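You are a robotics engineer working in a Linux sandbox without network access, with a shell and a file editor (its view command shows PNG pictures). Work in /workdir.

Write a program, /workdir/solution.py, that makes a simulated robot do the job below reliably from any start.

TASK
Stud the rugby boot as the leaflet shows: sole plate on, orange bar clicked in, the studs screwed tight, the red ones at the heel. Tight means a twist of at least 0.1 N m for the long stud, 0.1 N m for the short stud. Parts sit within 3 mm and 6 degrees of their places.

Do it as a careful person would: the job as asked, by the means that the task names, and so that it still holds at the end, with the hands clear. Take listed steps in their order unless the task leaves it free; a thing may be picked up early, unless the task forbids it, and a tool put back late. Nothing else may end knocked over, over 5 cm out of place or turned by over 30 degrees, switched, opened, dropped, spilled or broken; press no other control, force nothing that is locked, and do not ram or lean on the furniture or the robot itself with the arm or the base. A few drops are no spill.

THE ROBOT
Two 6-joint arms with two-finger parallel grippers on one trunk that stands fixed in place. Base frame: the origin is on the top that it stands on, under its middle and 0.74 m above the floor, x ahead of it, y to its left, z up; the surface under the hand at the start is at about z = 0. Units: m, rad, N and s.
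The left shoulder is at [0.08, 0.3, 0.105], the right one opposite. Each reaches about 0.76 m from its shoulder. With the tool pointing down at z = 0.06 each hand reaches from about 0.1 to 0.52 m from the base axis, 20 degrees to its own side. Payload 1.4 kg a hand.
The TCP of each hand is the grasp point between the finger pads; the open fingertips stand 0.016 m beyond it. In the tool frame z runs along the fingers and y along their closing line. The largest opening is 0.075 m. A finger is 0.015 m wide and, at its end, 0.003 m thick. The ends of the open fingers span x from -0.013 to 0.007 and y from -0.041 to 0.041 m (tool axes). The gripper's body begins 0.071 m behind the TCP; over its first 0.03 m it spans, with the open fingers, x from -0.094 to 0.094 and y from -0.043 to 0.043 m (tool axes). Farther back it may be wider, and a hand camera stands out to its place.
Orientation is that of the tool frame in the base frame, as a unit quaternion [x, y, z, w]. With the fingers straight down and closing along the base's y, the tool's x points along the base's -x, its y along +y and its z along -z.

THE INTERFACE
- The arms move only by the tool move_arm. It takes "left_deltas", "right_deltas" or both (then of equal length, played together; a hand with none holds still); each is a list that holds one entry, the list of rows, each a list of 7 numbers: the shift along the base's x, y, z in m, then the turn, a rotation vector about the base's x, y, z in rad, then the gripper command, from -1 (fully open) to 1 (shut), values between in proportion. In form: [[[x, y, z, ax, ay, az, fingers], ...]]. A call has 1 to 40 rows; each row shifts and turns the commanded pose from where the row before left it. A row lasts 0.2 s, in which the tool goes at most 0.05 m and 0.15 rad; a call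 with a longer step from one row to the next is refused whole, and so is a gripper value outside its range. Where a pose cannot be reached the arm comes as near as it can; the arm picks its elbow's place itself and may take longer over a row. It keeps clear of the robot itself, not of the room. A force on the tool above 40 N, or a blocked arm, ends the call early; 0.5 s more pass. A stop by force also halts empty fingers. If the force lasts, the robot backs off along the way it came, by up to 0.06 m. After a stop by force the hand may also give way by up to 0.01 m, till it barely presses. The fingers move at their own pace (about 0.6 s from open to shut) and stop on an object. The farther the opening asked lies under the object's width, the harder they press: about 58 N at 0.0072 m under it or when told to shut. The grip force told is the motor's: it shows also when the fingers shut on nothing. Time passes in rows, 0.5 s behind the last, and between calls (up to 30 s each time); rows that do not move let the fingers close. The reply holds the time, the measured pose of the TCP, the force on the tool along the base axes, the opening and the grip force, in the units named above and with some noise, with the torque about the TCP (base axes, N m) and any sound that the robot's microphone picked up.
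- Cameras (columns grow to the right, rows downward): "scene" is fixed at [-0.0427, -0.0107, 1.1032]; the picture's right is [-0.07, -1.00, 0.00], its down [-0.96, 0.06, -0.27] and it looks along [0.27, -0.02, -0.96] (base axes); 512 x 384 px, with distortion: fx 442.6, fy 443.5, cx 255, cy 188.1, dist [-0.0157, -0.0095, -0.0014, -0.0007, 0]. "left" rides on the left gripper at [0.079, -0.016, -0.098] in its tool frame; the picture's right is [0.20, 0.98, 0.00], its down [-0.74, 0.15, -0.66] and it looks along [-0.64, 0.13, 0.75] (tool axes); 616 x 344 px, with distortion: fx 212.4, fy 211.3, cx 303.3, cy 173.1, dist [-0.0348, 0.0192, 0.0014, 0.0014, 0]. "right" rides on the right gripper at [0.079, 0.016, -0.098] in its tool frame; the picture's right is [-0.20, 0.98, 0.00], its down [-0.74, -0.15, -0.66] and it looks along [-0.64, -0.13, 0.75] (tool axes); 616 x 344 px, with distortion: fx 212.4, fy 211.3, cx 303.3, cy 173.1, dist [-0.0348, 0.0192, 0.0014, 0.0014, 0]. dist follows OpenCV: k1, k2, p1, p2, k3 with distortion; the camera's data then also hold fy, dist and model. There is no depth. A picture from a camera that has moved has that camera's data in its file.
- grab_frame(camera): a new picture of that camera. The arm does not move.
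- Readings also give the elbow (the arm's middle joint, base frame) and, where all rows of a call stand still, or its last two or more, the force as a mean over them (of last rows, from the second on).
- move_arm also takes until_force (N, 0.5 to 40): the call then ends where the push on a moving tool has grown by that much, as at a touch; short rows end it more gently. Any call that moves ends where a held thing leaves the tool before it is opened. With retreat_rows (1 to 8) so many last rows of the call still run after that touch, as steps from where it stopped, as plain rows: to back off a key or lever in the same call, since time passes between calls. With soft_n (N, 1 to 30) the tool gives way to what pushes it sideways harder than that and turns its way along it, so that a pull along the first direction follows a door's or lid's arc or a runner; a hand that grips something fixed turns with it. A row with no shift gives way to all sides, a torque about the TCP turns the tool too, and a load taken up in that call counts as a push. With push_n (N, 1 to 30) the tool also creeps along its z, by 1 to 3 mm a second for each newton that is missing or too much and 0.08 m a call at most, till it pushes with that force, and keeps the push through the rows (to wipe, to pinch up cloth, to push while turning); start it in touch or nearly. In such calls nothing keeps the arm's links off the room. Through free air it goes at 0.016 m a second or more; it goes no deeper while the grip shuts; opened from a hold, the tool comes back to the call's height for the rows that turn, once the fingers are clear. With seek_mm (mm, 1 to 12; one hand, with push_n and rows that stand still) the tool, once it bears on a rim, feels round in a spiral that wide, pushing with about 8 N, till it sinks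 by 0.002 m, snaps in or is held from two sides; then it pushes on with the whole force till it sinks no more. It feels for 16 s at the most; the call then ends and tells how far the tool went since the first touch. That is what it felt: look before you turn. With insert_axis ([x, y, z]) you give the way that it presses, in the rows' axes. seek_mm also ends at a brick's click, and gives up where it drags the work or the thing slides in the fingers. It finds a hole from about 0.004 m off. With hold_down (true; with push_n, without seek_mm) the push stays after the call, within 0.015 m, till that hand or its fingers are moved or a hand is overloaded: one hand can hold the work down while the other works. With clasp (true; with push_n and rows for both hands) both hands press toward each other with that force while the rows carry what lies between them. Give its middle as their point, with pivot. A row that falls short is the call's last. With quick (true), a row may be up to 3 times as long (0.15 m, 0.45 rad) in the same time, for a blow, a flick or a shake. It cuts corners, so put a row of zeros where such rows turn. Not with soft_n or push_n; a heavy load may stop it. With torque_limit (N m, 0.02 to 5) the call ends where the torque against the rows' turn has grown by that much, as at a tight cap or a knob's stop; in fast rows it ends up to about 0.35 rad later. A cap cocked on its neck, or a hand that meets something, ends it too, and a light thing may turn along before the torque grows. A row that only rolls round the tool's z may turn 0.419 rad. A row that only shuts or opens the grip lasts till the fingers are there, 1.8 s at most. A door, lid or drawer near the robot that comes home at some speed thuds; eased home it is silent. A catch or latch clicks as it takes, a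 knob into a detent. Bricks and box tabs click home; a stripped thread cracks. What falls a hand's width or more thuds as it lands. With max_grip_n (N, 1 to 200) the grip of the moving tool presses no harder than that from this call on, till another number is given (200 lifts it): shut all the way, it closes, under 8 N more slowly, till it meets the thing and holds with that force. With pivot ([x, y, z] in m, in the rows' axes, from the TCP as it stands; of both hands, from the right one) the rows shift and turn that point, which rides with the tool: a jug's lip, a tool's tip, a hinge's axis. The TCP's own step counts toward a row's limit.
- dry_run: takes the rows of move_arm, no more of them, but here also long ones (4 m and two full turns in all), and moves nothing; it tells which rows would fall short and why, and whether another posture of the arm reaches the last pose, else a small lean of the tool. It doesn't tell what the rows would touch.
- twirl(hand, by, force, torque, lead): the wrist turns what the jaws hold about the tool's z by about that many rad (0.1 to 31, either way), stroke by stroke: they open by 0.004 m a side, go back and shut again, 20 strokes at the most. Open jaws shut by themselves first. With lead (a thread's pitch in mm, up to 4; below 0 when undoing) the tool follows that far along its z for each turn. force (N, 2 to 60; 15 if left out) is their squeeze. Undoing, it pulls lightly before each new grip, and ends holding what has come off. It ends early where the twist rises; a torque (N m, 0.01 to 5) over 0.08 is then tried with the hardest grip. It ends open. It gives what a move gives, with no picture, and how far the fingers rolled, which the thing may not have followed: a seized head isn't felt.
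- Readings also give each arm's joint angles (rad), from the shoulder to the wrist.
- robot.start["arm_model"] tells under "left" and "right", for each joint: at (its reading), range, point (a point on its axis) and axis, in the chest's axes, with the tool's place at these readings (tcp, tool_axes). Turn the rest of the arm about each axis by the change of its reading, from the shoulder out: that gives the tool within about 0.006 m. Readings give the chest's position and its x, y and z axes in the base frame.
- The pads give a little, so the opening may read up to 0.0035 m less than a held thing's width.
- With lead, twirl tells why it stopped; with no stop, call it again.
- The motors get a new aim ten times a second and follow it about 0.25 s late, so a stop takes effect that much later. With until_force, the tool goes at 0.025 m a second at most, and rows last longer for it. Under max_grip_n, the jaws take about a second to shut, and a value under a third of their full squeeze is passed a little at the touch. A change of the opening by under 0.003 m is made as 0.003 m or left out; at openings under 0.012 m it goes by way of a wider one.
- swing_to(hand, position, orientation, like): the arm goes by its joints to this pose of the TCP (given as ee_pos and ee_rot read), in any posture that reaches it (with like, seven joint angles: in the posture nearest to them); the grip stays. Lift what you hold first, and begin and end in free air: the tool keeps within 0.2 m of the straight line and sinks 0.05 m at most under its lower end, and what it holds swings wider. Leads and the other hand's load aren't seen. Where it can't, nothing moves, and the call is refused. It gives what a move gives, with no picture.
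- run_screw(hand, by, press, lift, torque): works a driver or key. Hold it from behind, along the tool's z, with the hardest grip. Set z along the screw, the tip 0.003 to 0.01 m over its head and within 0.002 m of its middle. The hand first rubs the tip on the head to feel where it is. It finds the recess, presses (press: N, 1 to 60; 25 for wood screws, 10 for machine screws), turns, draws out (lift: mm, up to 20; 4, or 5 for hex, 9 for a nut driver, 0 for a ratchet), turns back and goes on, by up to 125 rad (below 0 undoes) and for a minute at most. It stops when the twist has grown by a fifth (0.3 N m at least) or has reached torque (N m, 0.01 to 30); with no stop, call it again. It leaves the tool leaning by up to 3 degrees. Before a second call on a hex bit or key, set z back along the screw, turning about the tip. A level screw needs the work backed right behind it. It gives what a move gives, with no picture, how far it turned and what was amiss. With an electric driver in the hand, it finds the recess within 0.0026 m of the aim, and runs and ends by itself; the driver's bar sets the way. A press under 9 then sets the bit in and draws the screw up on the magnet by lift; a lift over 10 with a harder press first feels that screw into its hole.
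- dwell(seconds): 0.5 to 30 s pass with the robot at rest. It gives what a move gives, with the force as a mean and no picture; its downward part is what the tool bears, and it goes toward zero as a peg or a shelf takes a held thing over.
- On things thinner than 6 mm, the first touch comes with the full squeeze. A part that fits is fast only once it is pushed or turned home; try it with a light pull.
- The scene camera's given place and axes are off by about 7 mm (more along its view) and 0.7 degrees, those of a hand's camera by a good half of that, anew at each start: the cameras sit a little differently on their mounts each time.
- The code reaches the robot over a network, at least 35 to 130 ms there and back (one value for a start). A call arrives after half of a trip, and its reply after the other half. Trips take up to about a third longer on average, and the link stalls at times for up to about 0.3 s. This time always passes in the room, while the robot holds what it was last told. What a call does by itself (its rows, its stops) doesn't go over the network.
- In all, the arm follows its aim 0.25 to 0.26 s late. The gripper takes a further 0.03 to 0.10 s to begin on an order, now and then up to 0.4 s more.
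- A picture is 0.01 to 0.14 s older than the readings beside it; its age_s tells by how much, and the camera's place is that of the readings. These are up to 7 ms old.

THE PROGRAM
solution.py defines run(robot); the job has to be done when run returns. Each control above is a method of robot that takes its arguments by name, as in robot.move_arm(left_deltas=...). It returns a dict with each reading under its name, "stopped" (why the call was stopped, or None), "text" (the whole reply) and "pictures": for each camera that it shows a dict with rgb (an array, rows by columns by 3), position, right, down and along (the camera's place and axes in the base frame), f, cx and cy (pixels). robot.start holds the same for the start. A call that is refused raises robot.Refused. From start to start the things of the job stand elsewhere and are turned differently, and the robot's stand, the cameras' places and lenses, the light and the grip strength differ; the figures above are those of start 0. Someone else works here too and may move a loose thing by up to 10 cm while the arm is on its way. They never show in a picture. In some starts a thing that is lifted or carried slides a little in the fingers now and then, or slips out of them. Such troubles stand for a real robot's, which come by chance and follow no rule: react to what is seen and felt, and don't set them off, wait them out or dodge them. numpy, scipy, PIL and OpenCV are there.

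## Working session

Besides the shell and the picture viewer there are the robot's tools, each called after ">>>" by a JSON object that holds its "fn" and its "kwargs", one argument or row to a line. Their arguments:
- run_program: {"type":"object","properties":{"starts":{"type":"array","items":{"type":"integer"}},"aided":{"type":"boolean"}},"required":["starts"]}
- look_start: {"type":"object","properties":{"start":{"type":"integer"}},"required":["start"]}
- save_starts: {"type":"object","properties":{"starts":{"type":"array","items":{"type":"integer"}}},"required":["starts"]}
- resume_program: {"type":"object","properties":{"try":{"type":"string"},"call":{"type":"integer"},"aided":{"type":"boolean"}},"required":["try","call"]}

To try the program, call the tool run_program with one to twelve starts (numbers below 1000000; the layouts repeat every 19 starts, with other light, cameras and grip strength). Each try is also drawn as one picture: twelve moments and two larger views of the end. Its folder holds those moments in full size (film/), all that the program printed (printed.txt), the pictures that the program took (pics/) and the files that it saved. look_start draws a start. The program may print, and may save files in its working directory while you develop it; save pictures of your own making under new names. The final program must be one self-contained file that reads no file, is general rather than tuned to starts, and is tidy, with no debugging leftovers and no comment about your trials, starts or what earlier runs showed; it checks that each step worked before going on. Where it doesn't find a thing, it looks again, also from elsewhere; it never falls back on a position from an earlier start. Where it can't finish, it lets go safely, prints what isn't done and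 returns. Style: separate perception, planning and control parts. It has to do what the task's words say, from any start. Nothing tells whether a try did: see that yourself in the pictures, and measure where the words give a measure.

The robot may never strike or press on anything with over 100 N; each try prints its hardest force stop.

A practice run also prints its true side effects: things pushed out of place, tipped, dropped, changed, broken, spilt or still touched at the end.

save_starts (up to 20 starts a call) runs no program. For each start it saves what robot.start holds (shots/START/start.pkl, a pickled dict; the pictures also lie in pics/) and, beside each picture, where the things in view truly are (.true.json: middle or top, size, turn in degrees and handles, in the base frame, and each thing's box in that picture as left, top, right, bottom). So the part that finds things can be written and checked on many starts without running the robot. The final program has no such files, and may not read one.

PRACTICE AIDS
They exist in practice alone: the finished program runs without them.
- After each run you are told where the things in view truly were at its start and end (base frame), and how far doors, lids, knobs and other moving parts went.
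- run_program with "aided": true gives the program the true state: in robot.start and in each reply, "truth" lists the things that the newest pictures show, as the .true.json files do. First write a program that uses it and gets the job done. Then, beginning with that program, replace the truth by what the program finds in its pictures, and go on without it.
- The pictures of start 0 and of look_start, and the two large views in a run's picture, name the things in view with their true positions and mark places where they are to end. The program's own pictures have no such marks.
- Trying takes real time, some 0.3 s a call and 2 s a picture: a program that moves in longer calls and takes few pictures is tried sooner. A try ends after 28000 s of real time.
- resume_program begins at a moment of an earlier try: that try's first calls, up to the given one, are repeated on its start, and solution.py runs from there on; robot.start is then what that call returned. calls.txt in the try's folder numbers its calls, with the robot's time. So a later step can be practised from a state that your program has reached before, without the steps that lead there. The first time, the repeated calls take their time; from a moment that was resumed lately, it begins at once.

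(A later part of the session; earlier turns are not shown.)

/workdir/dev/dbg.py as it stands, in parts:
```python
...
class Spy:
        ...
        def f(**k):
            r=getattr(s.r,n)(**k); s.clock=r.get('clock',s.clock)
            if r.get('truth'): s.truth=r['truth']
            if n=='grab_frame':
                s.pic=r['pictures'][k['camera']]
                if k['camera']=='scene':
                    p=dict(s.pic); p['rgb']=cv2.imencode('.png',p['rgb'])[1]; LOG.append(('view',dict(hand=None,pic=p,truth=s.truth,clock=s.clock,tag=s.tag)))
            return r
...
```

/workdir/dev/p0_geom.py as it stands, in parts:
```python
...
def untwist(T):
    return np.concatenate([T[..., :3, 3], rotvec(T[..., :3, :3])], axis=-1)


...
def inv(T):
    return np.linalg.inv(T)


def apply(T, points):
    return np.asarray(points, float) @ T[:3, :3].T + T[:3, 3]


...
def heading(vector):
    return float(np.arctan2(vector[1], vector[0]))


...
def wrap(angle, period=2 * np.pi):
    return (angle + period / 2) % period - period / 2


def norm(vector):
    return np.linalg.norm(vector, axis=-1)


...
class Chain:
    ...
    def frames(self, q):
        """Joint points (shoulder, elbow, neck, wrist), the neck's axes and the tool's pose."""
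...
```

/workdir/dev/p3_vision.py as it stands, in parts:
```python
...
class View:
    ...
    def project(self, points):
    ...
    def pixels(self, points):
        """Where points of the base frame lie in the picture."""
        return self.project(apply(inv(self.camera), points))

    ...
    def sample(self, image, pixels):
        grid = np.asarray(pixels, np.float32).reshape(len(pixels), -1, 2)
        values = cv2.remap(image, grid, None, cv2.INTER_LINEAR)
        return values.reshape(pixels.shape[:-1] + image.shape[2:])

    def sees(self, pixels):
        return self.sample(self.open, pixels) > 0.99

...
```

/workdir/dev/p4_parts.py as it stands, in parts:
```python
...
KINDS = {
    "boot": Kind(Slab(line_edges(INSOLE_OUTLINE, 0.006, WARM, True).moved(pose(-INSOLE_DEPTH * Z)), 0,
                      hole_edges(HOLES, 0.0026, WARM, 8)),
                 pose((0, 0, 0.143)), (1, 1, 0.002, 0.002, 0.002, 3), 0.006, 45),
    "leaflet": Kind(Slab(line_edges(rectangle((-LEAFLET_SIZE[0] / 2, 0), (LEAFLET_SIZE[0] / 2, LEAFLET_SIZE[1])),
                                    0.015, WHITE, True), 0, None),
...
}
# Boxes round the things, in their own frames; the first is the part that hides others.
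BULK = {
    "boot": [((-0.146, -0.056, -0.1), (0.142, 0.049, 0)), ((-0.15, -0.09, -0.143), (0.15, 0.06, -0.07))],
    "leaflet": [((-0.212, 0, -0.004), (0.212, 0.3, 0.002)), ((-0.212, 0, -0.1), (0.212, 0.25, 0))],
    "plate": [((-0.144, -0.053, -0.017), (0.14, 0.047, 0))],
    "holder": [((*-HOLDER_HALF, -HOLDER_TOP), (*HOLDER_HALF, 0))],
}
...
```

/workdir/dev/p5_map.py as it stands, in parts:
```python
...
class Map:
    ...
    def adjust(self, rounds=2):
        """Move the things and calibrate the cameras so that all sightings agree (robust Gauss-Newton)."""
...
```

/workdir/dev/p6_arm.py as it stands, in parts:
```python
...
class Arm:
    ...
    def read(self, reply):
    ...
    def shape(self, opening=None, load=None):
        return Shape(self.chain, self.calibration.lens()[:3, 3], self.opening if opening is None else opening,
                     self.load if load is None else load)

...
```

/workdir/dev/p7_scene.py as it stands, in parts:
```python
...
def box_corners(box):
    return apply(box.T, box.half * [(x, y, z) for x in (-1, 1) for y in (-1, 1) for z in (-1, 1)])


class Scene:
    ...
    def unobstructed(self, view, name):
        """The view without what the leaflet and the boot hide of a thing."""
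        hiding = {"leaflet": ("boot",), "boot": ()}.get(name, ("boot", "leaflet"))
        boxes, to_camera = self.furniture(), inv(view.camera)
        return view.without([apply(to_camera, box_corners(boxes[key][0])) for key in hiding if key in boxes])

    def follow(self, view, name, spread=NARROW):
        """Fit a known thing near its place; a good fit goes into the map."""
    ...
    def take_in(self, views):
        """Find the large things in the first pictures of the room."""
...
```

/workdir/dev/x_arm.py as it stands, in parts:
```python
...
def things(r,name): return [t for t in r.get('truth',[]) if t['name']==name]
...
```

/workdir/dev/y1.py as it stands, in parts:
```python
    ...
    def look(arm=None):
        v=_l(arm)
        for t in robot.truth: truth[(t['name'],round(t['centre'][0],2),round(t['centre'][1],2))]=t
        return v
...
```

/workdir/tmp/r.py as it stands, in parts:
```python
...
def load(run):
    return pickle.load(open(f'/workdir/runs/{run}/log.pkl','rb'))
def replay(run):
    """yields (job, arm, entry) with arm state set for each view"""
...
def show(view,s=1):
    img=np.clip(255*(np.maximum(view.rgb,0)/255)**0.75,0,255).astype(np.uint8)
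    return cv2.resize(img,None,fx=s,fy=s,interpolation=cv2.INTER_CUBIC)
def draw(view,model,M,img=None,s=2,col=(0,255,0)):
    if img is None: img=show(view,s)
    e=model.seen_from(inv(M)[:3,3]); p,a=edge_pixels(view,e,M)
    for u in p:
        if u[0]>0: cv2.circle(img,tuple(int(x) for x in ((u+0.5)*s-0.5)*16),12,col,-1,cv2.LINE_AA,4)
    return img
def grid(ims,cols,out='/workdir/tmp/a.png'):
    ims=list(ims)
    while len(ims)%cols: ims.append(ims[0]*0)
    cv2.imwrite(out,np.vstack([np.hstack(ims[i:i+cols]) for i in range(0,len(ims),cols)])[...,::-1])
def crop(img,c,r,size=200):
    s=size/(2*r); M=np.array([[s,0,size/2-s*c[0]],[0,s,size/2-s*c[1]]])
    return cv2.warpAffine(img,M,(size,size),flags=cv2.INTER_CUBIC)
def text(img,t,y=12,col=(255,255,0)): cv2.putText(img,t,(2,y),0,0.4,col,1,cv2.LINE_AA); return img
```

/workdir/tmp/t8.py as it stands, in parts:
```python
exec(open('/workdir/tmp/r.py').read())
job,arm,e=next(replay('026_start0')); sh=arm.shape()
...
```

>>> {"fn": "run_program", "kwargs": {
  "starts": [1,2,3,4,5,6,8,9,10,11,12,13],
  "aided": true
}}

```text
start 1: the program ran to its end; ended at 113 s after 45 calls; force stops 0; side effects: none; picture: runs/027_start1/film.png
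truly, at the start (base frame, m): sole plate middle [0.278, 0.266, 0.015], turned -19.0 degrees; torsion bar middle [0.206, 0.14, 0.007], turned 169.0 degrees; long stud middle [0.354, -0.204, 0.022], turned -77.0 degrees; long stud middle [0.179, -0.407, 0.009], turned -18.0 degrees; short stud middle [0.114, -0.123, 0.009], turned 41.0 degrees; short stud middle [0.199, -0.309, 0.009], turned 114.0 degrees; short stud middle [0.365, -0.255, 0.02], turned -77.0 degrees; short stud middle [0.397, -0.384, 0.009], turned -26.0 degrees; stud holder middle [0.339, -0.261, 0.008], turned -77.0 degrees; sole plate rest middle [0.279, 0.269, 0.006], turned -19.0 degrees; leaflet middle [0.631, 0.027, 0.133], turned -78.0 degrees
truly, at the end (base frame, m): sole plate middle [0.278, 0.266, 0.015], turned -19.0 degrees; torsion bar middle [0.206, 0.14, 0.007], turned 169.0 degrees; long stud middle [0.354, -0.204, 0.022], turned -77.0 degrees; long stud middle [0.179, -0.407, 0.009], turned -18.0 degrees; short stud middle [0.114, -0.123, 0.009], turned 41.0 degrees; short stud middle [0.199, -0.309, 0.009], turned 114.0 degrees; short stud middle [0.365, -0.255, 0.02], turned -77.0 degrees; short stud middle [0.397, -0.384, 0.009], turned -26.0 degrees; stud holder middle [0.339, -0.261, 0.008], turned -77.0 degrees; sole plate rest middle [0.279, 0.269, 0.006], turned -19.0 degrees
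{'boot': ([0.374, -0.006, 0.142], -91)} 4 []

start 2: the program ran to its end; ended at 108 s after 45 calls; force stops 0; side effects: none; picture: runs/027_start2/film.png
truly, at the start (base frame, m): sole plate middle [0.735, -0.157, 0.015], turned -112.0 degrees; torsion bar middle [0.491, 0.121, 0.007], turned -107.0 degrees; long stud middle [0.287, -0.16, 0.009], turned 162.0 degrees; long stud middle [0.071, 0.113, 0.009], turned 52.0 degrees; short stud middle [0.265, 0.177, 0.009], turned 69.0 degrees; short stud middle [0.197, 0.115, 0.02], turned -153.0 degrees; short stud middle [0.225, -0.153, 0.009], turned -15.0 degrees; short stud middle [0.071, -0.045, 0.009], turned -123.0 degrees; leaflet middle [0.383, -0.396, 0.133], turned -179.0 degrees; stud holder middle [0.209, 0.091, 0.008], turned -153.0 degrees; sole plate rest middle [0.738, -0.158, 0.006], turned -112.0 degrees
truly, at the end (base frame, m): sole plate middle [0.735, -0.157, 0.015], turned -112.0 degrees; torsion bar middle [0.491, 0.121, 0.007], turned -107.0 degrees; long stud middle [0.287, -0.16, 0.009], turned 162.0 degrees; long stud middle [0.071, 0.113, 0.009], turned 52.0 degrees; short stud middle [0.265, 0.177, 0.009], turned 69.0 degrees; short stud middle [0.197, 0.115, 0.02], turned -153.0 degrees; short stud middle [0.225, -0.153, 0.009], turned -15.0 degrees; short stud middle [0.071, -0.045, 0.009], turned -123.0 degrees; leaflet middle [0.383, -0.396, 0.133], turned -179.0 degrees; stud holder middle [0.209, 0.091, 0.008], turned -153.0 degrees
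{'boot': ([0.39, -0.073, 0.143], 180)} 4 []

start 3: the program ran to its end; ended at 109 s after 46 calls; force stops 0; side effects: none; picture: runs/027_start3/film.png
truly, at the start (base frame, m): sole plate middle [0.325, 0.363, 0.015], turned -4.0 degrees; torsion bar middle [0.275, 0.244, 0.007], turned 114.0 degrees; long stud middle [0.41, -0.227, 0.022], turned -98.0 degrees; long stud middle [0.223, -0.198, 0.009], turned 78.0 degrees; short stud middle [0.117, 0.033, 0.009], turned -153.0 degrees; short stud middle [0.224, -0.136, 0.009], turned -124.0 degrees; short stud middle [0.402, -0.279, 0.02], turned -98.0 degrees; short stud middle [0.394, -0.33, 0.02], turned -98.0 degrees; stud holder middle [0.375, -0.275, 0.008], turned -98.0 degrees; sole plate rest middle [0.325, 0.366, 0.006], turned -4.0 degrees; leaflet middle [0.674, 0.044, 0.133], turned -93.0 degrees
truly, at the end (base frame, m): sole plate middle [0.325, 0.363, 0.015], turned -4.0 degrees; torsion bar middle [0.275, 0.244, 0.007], turned 114.0 degrees; long stud middle [0.41, -0.227, 0.022], turned -98.0 degrees; long stud middle [0.223, -0.198, 0.009], turned 78.0 degrees; short stud middle [0.117, 0.033, 0.009], turned -153.0 degrees; short stud middle [0.224, -0.136, 0.009], turned -124.0 degrees; short stud middle [0.402, -0.279, 0.02], turned -98.0 degrees; short stud middle [0.394, -0.33, 0.02], turned -98.0 degrees; sole plate rest middle [0.325, 0.366, 0.006], turned -4.0 degrees; stud holder middle [0.375, -0.275, 0.008], turned -98.0 degrees
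{'boot': ([0.359, 0.051, 0.143], -90)} 4 []

start 4: the program ran to its end; ended at 105 s after 45 calls; force stops 0; side effects: none; picture: runs/027_start4/film.png
truly, at the start (base frame, m): sole plate middle [0.294, 0.353, 0.015], turned 16.0 degrees; torsion bar middle [0.201, 0.112, 0.007], turned 24.0 degrees; long stud middle [0.347, -0.228, 0.022], turned -90.0 degrees; long stud middle [0.41, -0.414, 0.009], turned 54.0 degrees; short stud middle [0.25, -0.149, 0.009], turned 37.0 degrees; short stud middle [0.14, -0.212, 0.009], turned 21.0 degrees; short stud middle [0.456, -0.229, 0.009], turned 16.0 degrees; short stud middle [0.459, -0.348, 0.009], turned -174.0 degrees; stud holder middle [0.32, -0.28, 0.008], turned -90.0 degrees; sole plate rest middle [0.293, 0.357, 0.006], turned 16.0 degrees; leaflet middle [0.619, -0.067, 0.133], turned -82.0 degrees
truly, at the end (base frame, m): sole plate middle [0.294, 0.353, 0.015], turned 16.0 degrees; torsion bar middle [0.201, 0.112, 0.007], turned 24.0 degrees; long stud middle [0.347, -0.228, 0.022], turned -90.0 degrees; long stud middle [0.41, -0.414, 0.009], turned 54.0 degrees; short stud middle [0.25, -0.149, 0.009], turned 37.0 degrees; short stud middle [0.14, -0.212, 0.009], turned 21.0 degrees; short stud middle [0.456, -0.229, 0.009], turned 16.0 degrees; short stud middle [0.459, -0.348, 0.009], turned -174.0 degrees; stud holder middle [0.32, -0.28, 0.008], turned -90.0 degrees; sole plate rest middle [0.293, 0.357, 0.006], turned 16.0 degrees
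{'boot': ([0.371, -0.002, 0.142], -90)} 4 []

start 5: the program ran to its end; ended at 108 s after 45 calls; force stops 0; side effects: none; picture: runs/027_start5/film.png
truly, at the start (base frame, m): sole plate middle [0.411, 0.406, 0.015], turned -26.0 degrees; torsion bar middle [0.279, 0.244, 0.007], turned -178.0 degrees; long stud middle [0.343, -0.141, 0.009], turned 94.0 degrees; long stud middle [0.13, -0.232, 0.009], turned 115.0 degrees; short stud middle [0.206, -0.162, 0.02], turned -116.0 degrees; short stud middle [0.183, -0.208, 0.02], turned -116.0 degrees; short stud middle [0.394, -0.296, 0.009], turned 180.0 degrees; short stud middle [0.439, -0.31, 0.009], turned 39.0 degrees; sole plate rest middle [0.413, 0.41, 0.006], turned -26.0 degrees; stud holder middle [0.207, -0.22, 0.008], turned -116.0 degrees; leaflet middle [0.555, -0.02, 0.133], turned -101.0 degrees
truly, at the end (base frame, m): sole plate middle [0.411, 0.406, 0.015], turned -26.0 degrees; torsion bar middle [0.279, 0.244, 0.007], turned -178.0 degrees; long stud middle [0.343, -0.141, 0.009], turned 94.0 degrees; long stud middle [0.13, -0.232, 0.009], turned 115.0 degrees; short stud middle [0.206, -0.162, 0.02], turned -116.0 degrees; short stud middle [0.183, -0.208, 0.02], turned -116.0 degrees; short stud middle [0.394, -0.296, 0.009], turned 180.0 degrees; short stud middle [0.439, -0.31, 0.009], turned 39.0 degrees; stud holder middle [0.207, -0.22, 0.008], turned -116.0 degrees; sole plate rest middle [0.413, 0.41, 0.006], turned -26.0 degrees
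{'boot': ([0.316, 0.048, 0.143], -90)} 4 []

start 6: the program ran to its end; ended at 115 s after 46 calls; force stops 0; side effects: none; picture: runs/027_start6/film.png
truly, at the start (base frame, m): sole plate middle [0.347, 0.271, 0.015], turned 0.0 degrees; torsion bar middle [0.291, 0.182, 0.007], turned -26.0 degrees; long stud middle [0.347, -0.228, 0.022], turned -90.0 degrees; long stud middle [0.146, -0.289, 0.009], turned -117.0 degrees; short stud middle [0.248, -0.106, 0.009], turned -77.0 degrees; short stud middle [0.439, -0.242, 0.009], turned 122.0 degrees; short stud middle [0.473, -0.424, 0.009], turned -108.0 degrees; sole plate rest middle [0.347, 0.274, 0.006], turned 0.0 degrees; stud holder middle [0.32, -0.28, 0.008], turned -90.0 degrees; leaflet middle [0.717, -0.013, 0.133], turned -84.0 degrees
truly, at the end (base frame, m): sole plate middle [0.347, 0.271, 0.015], turned 0.0 degrees; torsion bar middle [0.291, 0.182, 0.007], turned -26.0 degrees; long stud middle [0.347, -0.228, 0.022], turned -90.0 degrees; long stud middle [0.146, -0.289, 0.009], turned -117.0 degrees; short stud middle [0.228, -0.186, 0.009], turned -76.0 degrees; short stud middle [0.157, -0.342, 0.009], turned -36.0 degrees; short stud middle [0.439, -0.242, 0.009], turned 122.0 degrees; short stud middle [0.473, -0.424, 0.009], turned -108.0 degrees; stud holder middle [0.32, -0.28, 0.008], turned -90.0 degrees; sole plate rest middle [0.347, 0.274, 0.006], turned 0.0 degrees
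{'boot': ([0.365, -0.007, 0.143], -91)} 4 []

start 8: the program ran to its end; ended at 117 s after 45 calls; force stops 0; side effects: none; picture: runs/027_start8/film.png
truly, at the start (base frame, m): sole plate middle [0.298, 0.267, 0.015], turned 1.0 degrees; torsion bar middle [0.218, 0.02, 0.007], turned 64.0 degrees; long stud middle [0.35, -0.223, 0.009], turned -33.0 degrees; long stud middle [0.241, -0.47, 0.009], turned 0.0 degrees; short stud middle [0.185, -0.107, 0.009], turned -77.0 degrees; short stud middle [0.221, -0.182, 0.009], turned -65.0 degrees; short stud middle [0.427, -0.338, 0.009], turned -63.0 degrees; short stud middle [0.315, -0.465, 0.009], turned 19.0 degrees; stud holder middle [0.27, -0.33, 0.008], turned -90.0 degrees; sole plate rest middle [0.298, 0.27, 0.006], turned 1.0 degrees; leaflet middle [0.55, -0.066, 0.133], turned -111.0 degrees
truly, at the end (base frame, m): sole plate middle [0.298, 0.267, 0.015], turned 1.0 degrees; torsion bar middle [0.218, 0.02, 0.007], turned 64.0 degrees; long stud middle [0.35, -0.223, 0.009], turned -33.0 degrees; long stud middle [0.241, -0.47, 0.009], turned 0.0 degrees; short stud middle [0.185, -0.107, 0.009], turned -77.0 degrees; short stud middle [0.221, -0.182, 0.009], turned -65.0 degrees; short stud middle [0.427, -0.338, 0.009], turned -63.0 degrees; short stud middle [0.315, -0.465, 0.009], turned 19.0 degrees; stud holder middle [0.27, -0.33, 0.008], turned -90.0 degrees; sole plate rest middle [0.298, 0.27, 0.006], turned 1.0 degrees; leaflet middle [0.55, -0.066, 0.133], turned -111.0 degrees
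{'boot': ([0.32, -0.048, 0.142], -90)} 4 []

start 9: the program ran to its end; ended at 116 s after 46 calls; force stops 0; side effects: none; picture: runs/027_start9/film.png
truly, at the start (base frame, m): sole plate middle [0.291, 0.404, 0.015], turned -7.0 degrees; torsion bar middle [0.319, 0.226, 0.007], turned 96.0 degrees; long stud middle [0.541, -0.187, 0.009], turned -54.0 degrees; long stud middle [0.205, -0.254, 0.009], turned 99.0 degrees; short stud middle [0.293, -0.23, 0.02], turned -90.0 degrees; short stud middle [0.347, -0.23, 0.02], turned -90.0 degrees; short stud middle [0.452, -0.301, 0.009], turned 2.0 degrees; stud holder middle [0.32, -0.23, 0.008], turned -90.0 degrees; sole plate rest middle [0.291, 0.407, 0.006], turned -7.0 degrees; leaflet middle [0.728, 0.129, 0.133], turned -92.0 degrees
truly, at the end (base frame, m): sole plate middle [0.291, 0.404, 0.015], turned -7.0 degrees; torsion bar middle [0.319, 0.226, 0.007], turned 96.0 degrees; long stud middle [0.538, -0.253, 0.009], turned -82.0 degrees; long stud middle [0.205, -0.254, 0.009], turned 99.0 degrees; short stud middle [0.293, -0.23, 0.02], turned -90.0 degrees; short stud middle [0.347, -0.23, 0.02], turned -90.0 degrees; short stud middle [0.452, -0.301, 0.009], turned 2.0 degrees; stud holder middle [0.32, -0.23, 0.008], turned -90.0 degrees; sole plate rest middle [0.291, 0.407, 0.006], turned -7.0 degrees
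{'boot': ([0.352, 0.045, 0.142], -90)} 4 []

start 10: the program ran to its end; ended at 114 s after 45 calls; force stops 0; side effects: none; picture: runs/027_start10/film.png
truly, at the start (base frame, m): sole plate middle [0.418, 0.365, 0.015], turned 28.0 degrees; long stud middle [0.252, -0.069, 0.009], turned 122.0 degrees; long stud middle [0.415, -0.436, 0.009], turned 85.0 degrees; short stud middle [0.2, -0.111, 0.009], turned -66.0 degrees; short stud middle [0.156, -0.198, 0.009], turned -120.0 degrees; short stud middle [0.347, -0.28, 0.02], turned -90.0 degrees; short stud middle [0.494, -0.345, 0.009], turned 71.0 degrees; sole plate rest middle [0.417, 0.368, 0.006], turned 28.0 degrees; stud holder middle [0.32, -0.28, 0.008], turned -90.0 degrees; leaflet middle [0.651, -0.037, 0.133], turned -78.0 degrees
truly, at the end (base frame, m): sole plate middle [0.418, 0.365, 0.015], turned 28.0 degrees; torsion bar middle [0.211, 0.224, 0.007], turned -120.0 degrees; long stud middle [0.252, -0.069, 0.009], turned 122.0 degrees; long stud middle [0.415, -0.436, 0.009], turned 85.0 degrees; short stud middle [0.2, -0.111, 0.009], turned -66.0 degrees; short stud middle [0.156, -0.198, 0.009], turned -120.0 degrees; short stud middle [0.347, -0.28, 0.02], turned -90.0 degrees; short stud middle [0.494, -0.345, 0.009], turned 71.0 degrees; stud holder middle [0.32, -0.28, 0.008], turned -90.0 degrees; sole plate rest middle [0.417, 0.368, 0.006], turned 28.0 degrees
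{'boot': ([0.37, -0.002, 0.143], -90)} 4 []

start 11: the program ran to its end; ended at 119 s after 45 calls; force stops 0; side effects: none; picture: runs/027_start11/film.png
truly, at the start (base frame, m): sole plate middle [0.256, 0.443, 0.015], turned -21.0 degrees; torsion bar middle [0.294, 0.235, 0.007], turned -121.0 degrees; long stud middle [0.42, -0.092, 0.009], turned 114.0 degrees; long stud middle [0.364, -0.164, 0.009], turned 84.0 degrees; short stud middle [0.233, -0.088, 0.02], turned -124.0 degrees; short stud middle [0.204, -0.131, 0.02], turned -124.0 degrees; short stud middle [0.537, -0.064, 0.009], turned -59.0 degrees; short stud middle [0.473, -0.236, 0.009], turned 115.0 degrees; sole plate rest middle [0.257, 0.446, 0.006], turned -21.0 degrees; stud holder middle [0.226, -0.146, 0.008], turned -124.0 degrees; leaflet middle [0.708, -0.008, 0.133], turned -82.0 degrees
truly, at the end (base frame, m): sole plate middle [0.256, 0.443, 0.015], turned -21.0 degrees; torsion bar middle [0.294, 0.235, 0.007], turned -121.0 degrees; long stud middle [0.42, -0.092, 0.009], turned 114.0 degrees; long stud middle [0.364, -0.164, 0.009], turned 84.0 degrees; short stud middle [0.233, -0.088, 0.02], turned -124.0 degrees; short stud middle [0.204, -0.131, 0.02], turned -124.0 degrees; short stud middle [0.537, -0.064, 0.009], turned -59.0 degrees; short stud middle [0.473, -0.236, 0.009], turned 115.0 degrees; sole plate rest middle [0.257, 0.446, 0.006], turned -21.0 degrees; stud holder middle [0.226, -0.146, 0.008], turned -124.0 degrees
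{'boot': ([0.368, 0.099, 0.142], -90)} 4 []

start 12: the program ran to its end; ended at 107 s after 43 calls; force stops 0; side effects: none; picture: runs/027_start12/film.png
truly, at the start (base frame, m): sole plate middle [0.278, 0.281, 0.015], turned -20.0 degrees; torsion bar middle [0.291, 0.002, 0.007], turned 143.0 degrees; long stud middle [0.467, -0.267, 0.009], turned -88.0 degrees; long stud middle [0.306, -0.369, 0.009], turned 95.0 degrees; short stud middle [0.215, -0.154, 0.02], turned -73.0 degrees; short stud middle [0.363, -0.25, 0.009], turned 166.0 degrees; short stud middle [0.41, -0.28, 0.009], turned 134.0 degrees; short stud middle [0.465, -0.311, 0.009], turned 135.0 degrees; sole plate rest middle [0.279, 0.284, 0.006], turned -20.0 degrees; stud holder middle [0.256, -0.196, 0.008], turned -73.0 degrees; leaflet middle [0.656, -0.077, 0.133], turned -98.0 degrees
truly, at the end (base frame, m): sole plate middle [0.278, 0.281, 0.015], turned -20.0 degrees; torsion bar middle [0.291, 0.002, 0.007], turned 143.0 degrees; long stud middle [0.467, -0.267, 0.009], turned -88.0 degrees; long stud middle [0.354, -0.403, 0.009], turned 64.0 degrees; short stud middle [0.215, -0.154, 0.02], turned -73.0 degrees; short stud middle [0.363, -0.25, 0.009], turned 166.0 degrees; short stud middle [0.41, -0.28, 0.009], turned 134.0 degrees; short stud middle [0.465, -0.311, 0.009], turned 135.0 degrees; sole plate rest middle [0.279, 0.284, 0.006], turned -20.0 degrees; stud holder middle [0.256, -0.196, 0.008], turned -73.0 degrees
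{'boot': ([0.371, -0.002, 0.142], -90)} 4 [('torsion bar', 'no place to look from')]

start 13: the program ran to its end; ended at 118 s after 46 calls; force stops 0; side effects: none; picture: runs/027_start13/film.png
truly, at the start (base frame, m): sole plate middle [0.471, 0.344, 0.015], turned 13.0 degrees; torsion bar middle [0.429, 0.222, 0.007], turned 162.0 degrees; long stud middle [0.421, -0.171, 0.009], turned 179.0 degrees; long stud middle [0.21, -0.265, 0.009], turned 72.0 degrees; short stud middle [0.248, -0.104, 0.009], turned -170.0 degrees; short stud middle [0.409, -0.274, 0.009], turned 143.0 degrees; short stud middle [0.413, -0.381, 0.009], turned -174.0 degrees; stud holder middle [0.32, -0.28, 0.008], turned -90.0 degrees; sole plate rest middle [0.471, 0.347, 0.006], turned 13.0 degrees; leaflet middle [0.602, -0.118, 0.133], turned -77.0 degrees
truly, at the end (base frame, m): sole plate middle [0.471, 0.344, 0.015], turned 13.0 degrees; torsion bar middle [0.429, 0.222, 0.007], turned 162.0 degrees; long stud middle [0.421, -0.171, 0.009], turned 179.0 degrees; long stud middle [0.21, -0.265, 0.009], turned 72.0 degrees; short stud middle [0.248, -0.104, 0.009], turned -170.0 degrees; short stud middle [0.409, -0.274, 0.009], turned 143.0 degrees; short stud middle [0.413, -0.381, 0.009], turned -174.0 degrees; stud holder middle [0.32, -0.28, 0.008], turned -90.0 degrees; sole plate rest middle [0.471, 0.347, 0.006], turned 13.0 degrees; leaflet middle [0.602, -0.118, 0.133], turned -77.0 degrees
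{'boot': ([0.368, -0.003, 0.142], -90)} 4 []
```

```bash
cd /workdir; cat > tmp/t9.py <<'EOF'
exec(open('/workdir/tmp/r.py').read())
# cache calibrated views of dataset runs
for run in sys.argv[1:]:
    V=[]; done=False; E=[]; A=[]
    for job,arm,e in replay(run):
        if e['tag']=='survey': V.append(job.scene.look(arm)); E.append(e); A.append(V[-1]); continue
        if not done:
            job.scene.take_in(V); done=True; early=[v.camera for v in V]; things0={n:t.T for n,t in job.scene.things.items()}
        v=job.scene.look(arm); E.append(e); A.append(v)
        if any([job.scene.follow(v,n) for n in ('boot','plate','holder') if n in job.scene.things]): job.scene.map.adjust()
    D=[dict(png=e['pic']['rgb'],open=np.packbits(v.open>0),shape=v.open.shape,cam=v.camera,early=early[k] if k<len(early) else None,focal=v.focal,centre=v.centre,dist=v.dist,truth=e['truth'],tag=e['tag'],hand=e['hand']) for k,(v,e) in enumerate(zip(A,E))]
    mis=np.array([s.misfit for s in job.scene.map.sightings if s.thing and s.thing.name!='leaflet'])
    print(run,len(mis),'rms',np.sqrt((mis**2).mean()).round(1),'max',mis.max().round(1),'scene',job.scene.overhead.values*1000)
    pickle.dump(dict(views=D,things={n:t.T for n,t in job.scene.things.items()},things0=things0,values=[a.calibration.values for a in job.arms]),open(f'/workdir/tmp/ds_{run}.pkl','wb'))
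EOF
(python tmp/t9.py 026_start0 026_start7 027_start{1,2,3,4,5} > tmp/o1.txt &  python tmp/t9.py 027_start{6,8,9,10,11,12,13}; wait); cat tmp/o1.txt
cat >> tmp/r.py <<'EOF'
class DV(View):
    def __init__(s,d,early=False):
        s.__dict__.update({k:d[k] for k in('focal','centre','dist','truth','tag','hand')}); s._c=d['early'] if early else d['cam']
        s.rgb=cv2.GaussianBlur(cv2.imdecode(d['png'],1).astype(np.float32),(0,0),0.6); s.open=np.unpackbits(d['open'])[:d['shape'][0]*d['shape'][1]].reshape(d['shape']).astype(np.float32)
    camera=property(lambda s:s._c)
def dataset(n):
    return pickle.load(open(glob.glob(f'/workdir/tmp/ds_*_start{n}.pkl')[0],'rb'))
def wire(v,img,P,col=(0,255,0),s=1):
    P=np.array(P); P=np.vstack([np.linspace(a,b,12) for a,b in zip(P,P[1:])]); p=v.pixels(P); p=p[p[:,0]>-900]
    cv2.polylines(img,[np.round(((p+.5)*s-.5)*16).astype(np.int32)],False,col,1,cv2.LINE_AA,4)
EOF
cat > tmp/t10.py <<'EOF'
exec(open('/workdir/tmp/r.py').read())
# plane sweeps in the boot frame
D=[dataset(n) for n in (1,3,4,5,6,9,10,11,12,13)]
def rect(plane,val,us,vs):
    acc=[];
    for d in D:
        B=d['things']['boot']
        for x in d['views']:
            v=DV(x); U,W=np.meshgrid(us,vs); P=np.stack({'z':[U,W,0*U+val],'y':[U,0*U+val,W]}[plane],-1); eye=apply(inv(B),v.camera[:3,3])
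            if plane=='y' and (abs(eye[1])<0.15 or eye[2]>1.3*abs(eye[1])): continue
            if plane=='z' and eye[2]>0.6: continue
            p=v.pixels(apply(B,P)); im=v.sample(v.rgb,p); ok=v.sees(p); 
            if ok.mean()<0.5: continue
            im=im/np.median(im[ok],axis=0)*(100,85,70); im[~ok]=np.nan; acc.append((im.astype(np.float32),eye))
    return acc
us=np.arange(-0.2,0.2,0.0008); vs=np.arange(0.12,-0.14,-0.0008)
A=rect('z',-0.143+0.012,us,vs); print(len(A))
def med(L): return np.clip(np.nan_to_num(np.nanmedian([a for a,e in L],axis=0))*1.5,0,255).astype(np.uint8)
ims=[med([x for x in A if x[1][1]<-0.1]),med([x for x in A if x[1][1]>0.03])]
for im in ims:
    for u in np.arange(-0.2,0.2,0.05): k=int((u+0.2)/0.0008); im[::4,k]=255
    for w in np.arange(-0.1,0.12,0.05): k=int((0.12-w)/0.0008); im[k,::4]=255
vs=np.arange(0.06,-0.2,-0.0008)
A=rect('y',-0.01,us,vs); print(len(A),[e.round(2) for a,e in A[:6]])
A.sort(key=lambda x:x[1][2]/abs(x[1][1]))
for a in A[:2]:
    im=med([a]); print(a[1])
    for u in np.arange(-0.2,0.2,0.05): k=int((u+0.2)/0.0008); im[::4,k]=255
    for w in np.arange(-0.15,0.06,0.05): k=int((0.06-w)/0.0008); im[k,::4]=255
    ims.append(im[:ims[0].shape[0]])
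grid([cv2.resize(i,(500,325)) for i in ims],2)
EOF
python tmp/t10.py 2>&1 | grep -v Warn
```

```text
027_start6 30 rms 2.6 max 5.7 scene [[ -2.8946  -4.5236  -9.4928 -19.0015   3.1161   0.4864]]
027_start8 31 rms 2.8 max 11.3 scene [[ -6.1932  -1.7418   8.7021 -12.4886 -10.2654  -3.1638]]
027_start9 22 rms 2.2 max 5.2 scene [[0. 0. 0. 0. 0. 0.]]
027_start10 26 rms 4.0 max 14.2 scene [[ 2.1642  3.3454 29.033   3.559  -2.6978  7.709 ]]
027_start11 23 rms 4.3 max 17.5 scene [[-0.0588 -5.5101 -0.8104 -1.1267 -3.8183  4.5775]]
027_start12 28 rms 3.6 max 13.3 scene [[-1.9232 -4.0303 -7.9023  2.682   1.1183 -0.9809]]
027_start13 28 rms 1.4 max 2.6 scene [[-1.3073 -2.0492 -6.6976  5.2398 -1.9098  5.1691]]
026_start0 36 rms 1.4 max 3.2 scene [[0. 0. 0. 0. 0. 0.]]
026_start7 29 rms 2.7 max 8.2 scene [[0. 0. 0. 0. 0. 0.]]
027_start1 28 rms 3.3 max 12.8 scene [[ 1.1621  2.4056 19.374  10.7052  7.2408 -5.8297]]
027_start2 30 rms 2.8 max 7.6 scene [[ 0.5577  4.572  -4.4211  1.1806 -3.5358 -0.3369]]
027_start3 29 rms 3.6 max 15.2 scene [[ 0.2396  0.0774 22.4442  7.4322 -8.3807  2.6445]]
027_start4 29 rms 1.7 max 3.3 scene [[-2.3358 -1.1196 12.0453 -3.8831 -3.6188  5.2582]]
027_start5 26 rms 3.8 max 10.1 scene [[-1.8091 -3.5882 -4.2181 -3.3358  4.5045 -6.0519]]
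  return np.nanmean(a, axis, out=out, keepdims=keepdims)
112
Traceback (most recent call last):
  File "/workdir/tmp/t10.py", line 21, in <module>
    for u in np.arange(-0.2,0.2,0.05): k=int((u+0.2)/0.0008); im[::4,k]=255
                                                              ~~^^^^^^^
TypeError: 'numpy.uint8' object does not support item assignment
```

View /workdir/tmp/a.png

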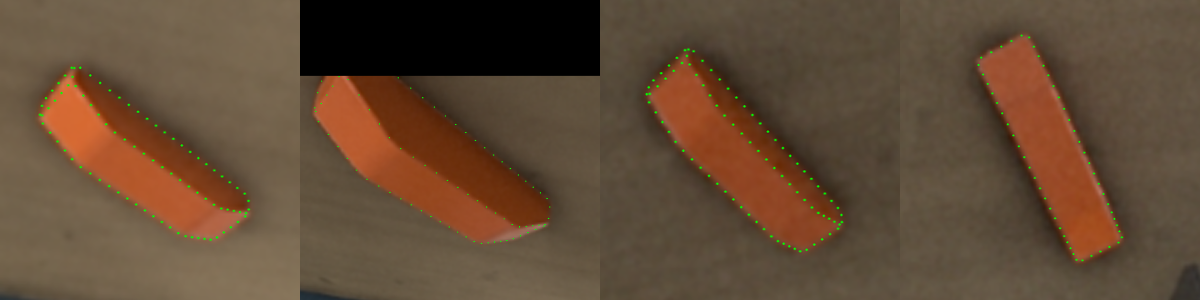

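```bash
cd /workdir; cat > tmp/t10.py <<'EOF'
exec(open('/workdir/tmp/r.py').read())
c=[]
for n in (0,7,2,1,3,4,5,6,9,10,11,12,13):
    d=dataset(n); B=d['things']['boot']
    for x in d['views']:
        if x['hand'] is None: continue
        v=DV(x); eye=apply(inv(B),v.camera[:3,3]); p=v.pixels(apply(B,[(a,0,z) for a in(-0.12,0,0.12) for z in(-0.13,-0.02)]))
        if v.sees(p).mean()>0.8: c.append((np.degrees(np.arctan2(eye[2]+0.07,np.hypot(*eye[:2]))),np.degrees(heading(eye)),norm(eye),v,B))
pick=[]
for az,el in ((-90,20),(-90,50),(0,30),(180,30),(90,50),(-140,35)):
    k=min(range(len(c)),key=lambda k:abs(wrap(c[k][1]-az,360))+2*abs(c[k][0]-el)+100*c[k][2]); pick.append(c.pop(k))
pickle.dump([(p[0],p[1],p[2],p[3].__dict__,p[4]) for p in pick],open('tmp/standviews.pkl','wb'))
EOF
python tmp/t10.py; cat > tmp/t11.py <<'EOF'
exec(open('/workdir/tmp/r.py').read())
ims=[]
for el,az,d,dv,B in pickle.load(open('tmp/standviews.pkl','rb')):
    v=DV.__new__(DV); v.__dict__=dv; s=3; img=np.clip(show(v,s)*1.3,0,255).astype(np.uint8)
    for (lo,hi),col in zip(BULK['boot'],((0,255,0),(255,255,0),(0,255,255),(255,0,255),(255,128,0),(255,255,255))):
        for z in(lo[2],hi[2]): wire(v,img,apply(B,[(lo[0],lo[1],z),(hi[0],lo[1],z),(hi[0],hi[1],z),(lo[0],hi[1],z),(lo[0],lo[1],z)]),col,s)
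        for x in(lo[0],hi[0]):
            for y in(lo[1],hi[1]): wire(v,img,apply(B,[(x,y,lo[2]),(x,y,hi[2])]),col,s)
    p=v.pixels(apply(B,(0,0,-0.07))); ims.append(text(crop(img,p*s,s*48/(d+0.03),460),f'{el:.0f} {az:.0f} {d:.2f}'))
grid(ims,3)
EOF
python tmp/t11.py
```

```text
(no output)
```

View /workdir/tmp/a.png

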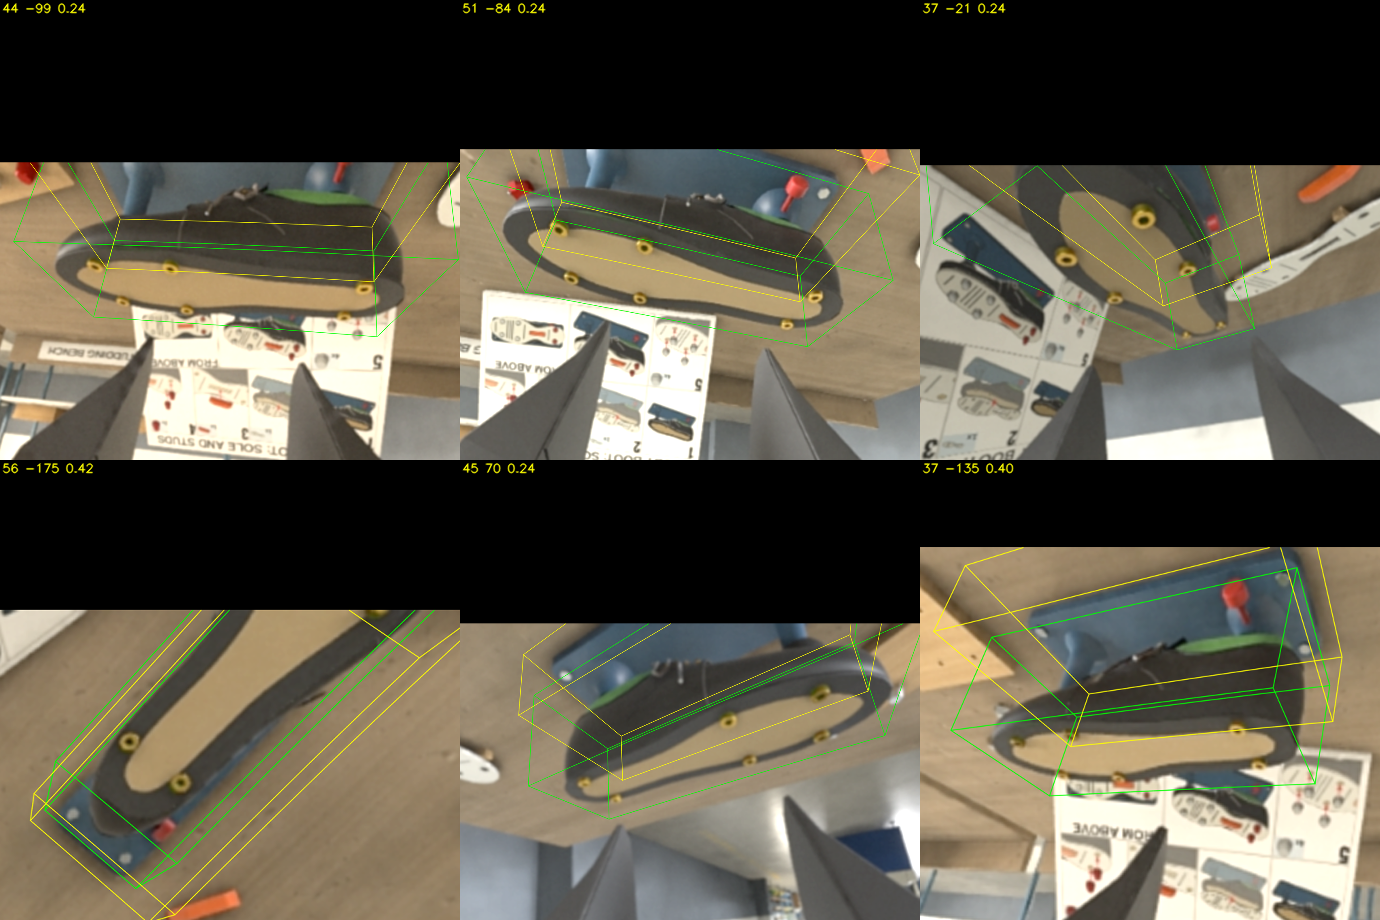

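```bash
cd /workdir; cat > tmp/t12.py <<'EOF'
exec(open('/workdir/tmp/r.py').read())
us=np.arange(-0.2,0.2,0.002); vs=np.arange(-0.1,0.1,0.002); ws=np.arange(-0.143,0.01,0.002)
P=np.stack(np.meshgrid(us,vs,ws,indexing='ij'),-1).reshape(len(us)*len(vs),len(ws),3).astype(np.float32)
N=np.zeros(P.shape[:2]); T=N.copy(); Bl=N.copy(); Rd=N.copy()
for n in (0,7,2,1,4,6,10,13):
    d=dataset(n); B=d['things']['boot']
    for x in d['views']:
        if x['tag'] not in('survey','boot'): continue
        v=DV(x); p=v.pixels(apply(B,P)); ok=v.sees(p); L=np.log(v.rgb+4); a=L[...,0]-L[...,2]; b=L[...,0]-L[...,1]
        g=v.pixels(np.array([(x,y,0) for x in np.arange(0.1,0.6,0.02) for y in np.arange(-0.4,0.4,0.02)])); g=g[v.sees(g[None])[0]]
        if len(g)<50: continue
        a0=np.median(v.sample(a,g[None])); l0=np.median(v.sample(L[...,1].copy(),g[None]))
        F=np.dstack([((abs(a-a0)<0.13)&(L[...,1]>l0-0.9)),a<a0-0.65,b>0.6]).astype(np.float32); f=v.sample(F,p)*ok[...,None]
        N+=ok; T+=f[...,0]; Bl+=f[...,1]; Rd+=f[...,2]
sh=(len(us),len(vs),len(ws)); T,Bl,Rd=[(x/np.maximum(N,1)).reshape(sh) for x in(T,Bl,Rd)]
np.savez('tmp/vox.npz',T=T,Bl=Bl,Rd=Rd)
k=np.unravel_index(Rd.argmax(),sh); print('lever',us[k[0]],vs[k[1]],ws[k[2]],Rd.max()); i=np.argwhere(Rd>0.55*Rd.max()); print(us[i[:,0]].min(),us[i[:,0]].max(),vs[i[:,1]].min(),vs[i[:,1]].max(),ws[i[:,2]].min(),ws[i[:,2]].max())
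def im(A,x0,y0):
    I=cv2.resize((np.clip(A,0,1)*255).astype(np.uint8),None,fx=3,fy=3,interpolation=cv2.INTER_NEAREST); I=np.dstack([I]*3) if I.ndim==2 else I
    for u in np.arange(-0.2,0.21,0.05):
        k=int(round((u-x0)/0.002*3)); 
        if 0<=k<I.shape[1]: I[::3,k]=(0,255,0)
        k=int(round((u-y0)/0.002*3))
        if 0<=k<I.shape[0]: I[k,::3]=(0,255,0); text(I,f'{u:.2f}',k)
    out=np.zeros((300,600,3),np.uint8); out[:I.shape[0]]=I; return out
occ=1-np.clip(T/0.12,0,1)
grid([im(np.dstack([Rd[...,5].T*2,T[...,5].T,Bl[...,5].T*2]),-0.2,-0.1),im(occ[...,15].T,-0.2,-0.1),im(occ.max(1).T,-0.2,-0.143),im(occ[...,40].T,-0.2,-0.1)],2)
EOF
time python tmp/t12.py
```

```text
lever -0.08799999999999991 -0.03999999999999995 -0.11499999999999996 0.8374947212837838
-0.10199999999999992 -0.0739999999999999 -0.043999999999999956 -0.029999999999999943 -0.13099999999999998 -0.09499999999999995
real	0m16.998s
user	0m16.986s
sys	0m1.150s
```

View /workdir/tmp/a.png

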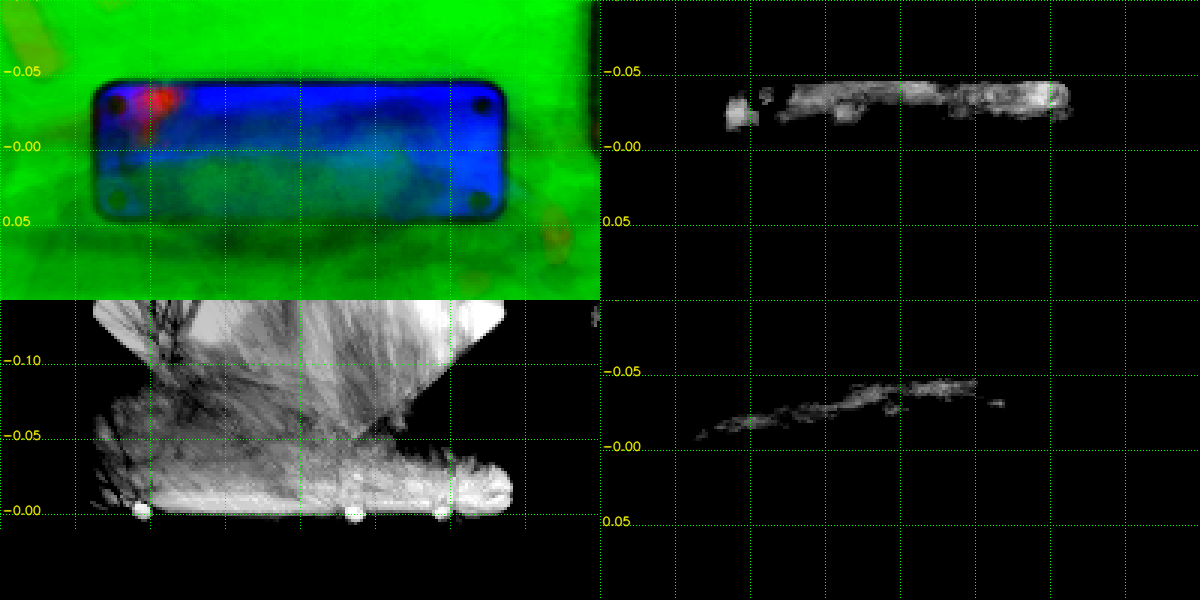

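```bash
cd /workdir; python - <<'EOF'
s=open('dev/p4_parts.py').read()
a=s.index("# Boxes round the things"); b=s.index('    "leaflet": [((')
s=s[:a]+'''# Boxes round the things, in their own frames.
BULK = {
    "boot": [((-0.146, -0.046, -0.143), (-0.02, 0.04, 0)), ((-0.02, -0.055, -0.143), (0.11, 0.048, 0)),
             ((0.11, -0.046, -0.05), (0.142, 0.03, 0)), ((-0.139, -0.048, -0.143), (0.139, 0.048, -0.128))],
'''+s[b:]
open('dev/p4_parts.py','w').write(s)
s=open('dev/p7_scene.py').read()
s=s.replace("[apply(to_camera, box_corners(boxes[key][0])) for key in hiding if key in boxes]","[apply(to_camera, box_corners(box)) for key in hiding for box in boxes.get(key, ())]")
open('dev/p7_scene.py','w').write(s)
EOF
cat > tmp/t13.py <<'EOF'
exec(open('/workdir/tmp/r.py').read())
_add=Map.add
def add(s,view,fit,thing=None): _add(s,view,fit,thing); s.sightings[-1].view=view; s.sightings[-1].fit=fit
Map.add=add
ims=[]
for run in sys.argv[1:]:
    V=[]; done=False
    for job,arm,e in replay(run):
        if e['tag']=='survey': V.append(job.scene.look(arm)); continue
        if not done: job.scene.take_in(V); done=True
        v=job.scene.look(arm)
        if any([job.scene.follow(v,n) for n in ('boot','plate','holder') if n in job.scene.things]): job.scene.map.adjust()
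    job.scene.map.adjust(5)
    for s in job.scene.map.sightings:
        if s.misfit>6 and (s.thing is None or s.thing.name!='leaflet'):
            n=s.thing.name if s.thing else 'fingers'
            if s.thing is None: print(run,n,s.misfit); continue
            M=inv(s.view.camera)@s.thing.T
            print(run,n,'scene' if s.q is None else '',round(s.misfit,1),s.fit.matched,round(s.fit.share,2),(untwist(inv(M)@s.fit.M)*1000).round(1),np.sqrt(np.diag(s.fit.cover)).round(4)*1000)
            img=show(s.view,3); img[cv2.resize(s.view.open,None,fx=3,fy=3)<.5]//=2; draw(s.view,KINDS[n].model,s.fit.M,img,3); draw(s.view,KINDS[n].model,M,img,3,(255,0,255))
            ims.append(text(crop(img,s.view.project(M[:3,3])*3,3*0.16*s.view.focal[0]/norm(M[:3,3]),340),f'{run} {n} {s.misfit:.0f}'))
grid(ims[:12],4)
EOF
python tmp/t13.py 027_start{1,3,10,11,5}
```

```text
027_start1 holder  13.3 73 0.86 [ 3.5  0.6 -0.2  6.8 76.3 -4.5] [ 1.7  0.3  2.2 14.   9.3  5.8]
027_start3 holder  14.9 72 0.73 [ -8.3  -3.   -7.9  -6.  -50.6  11.4] [ 1.4  0.5  1.9 14.9  8.8  5.2]
027_start10 boot  9.3 106 0.76 [ 6.5  3.6 -3.6 26.1 10.2 16.6] [1.7 1.6 1.5 7.6 6.8 7.8]
027_start10 holder  8.1 67 0.75 [-8.4 -2.8 -6.4 -3.8 18.1  1.3] [1.1 0.4 1.  6.4 4.4 4.7]
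027_start11 holder  18.0 64 0.62 [ 10.8   8.3  -4.8 -63.    0.7   0.3] [2.1 0.9 1.3 8.4 5.7 5.4]
027_start5 holder scene 10.0 89 0.86 [   0.7    2.7   -3.1 -115.2  -39.8   -9.6] [ 0.4  1.3  3.  15.4 17.9  7. ]
027_start5 holder  8.3 81 0.79 [ 2.3 -0.  -2.1 -2.9 50.9  8.4] [ 1.1  0.3  1.6 11.7  8.3  4.6]
027_start5 holder  9.2 56 0.66 [ -0.9   1.4  -0.1 -34.    6.8   6.9] [0.2 0.1 0.3 4.1 7.  2.7]
```

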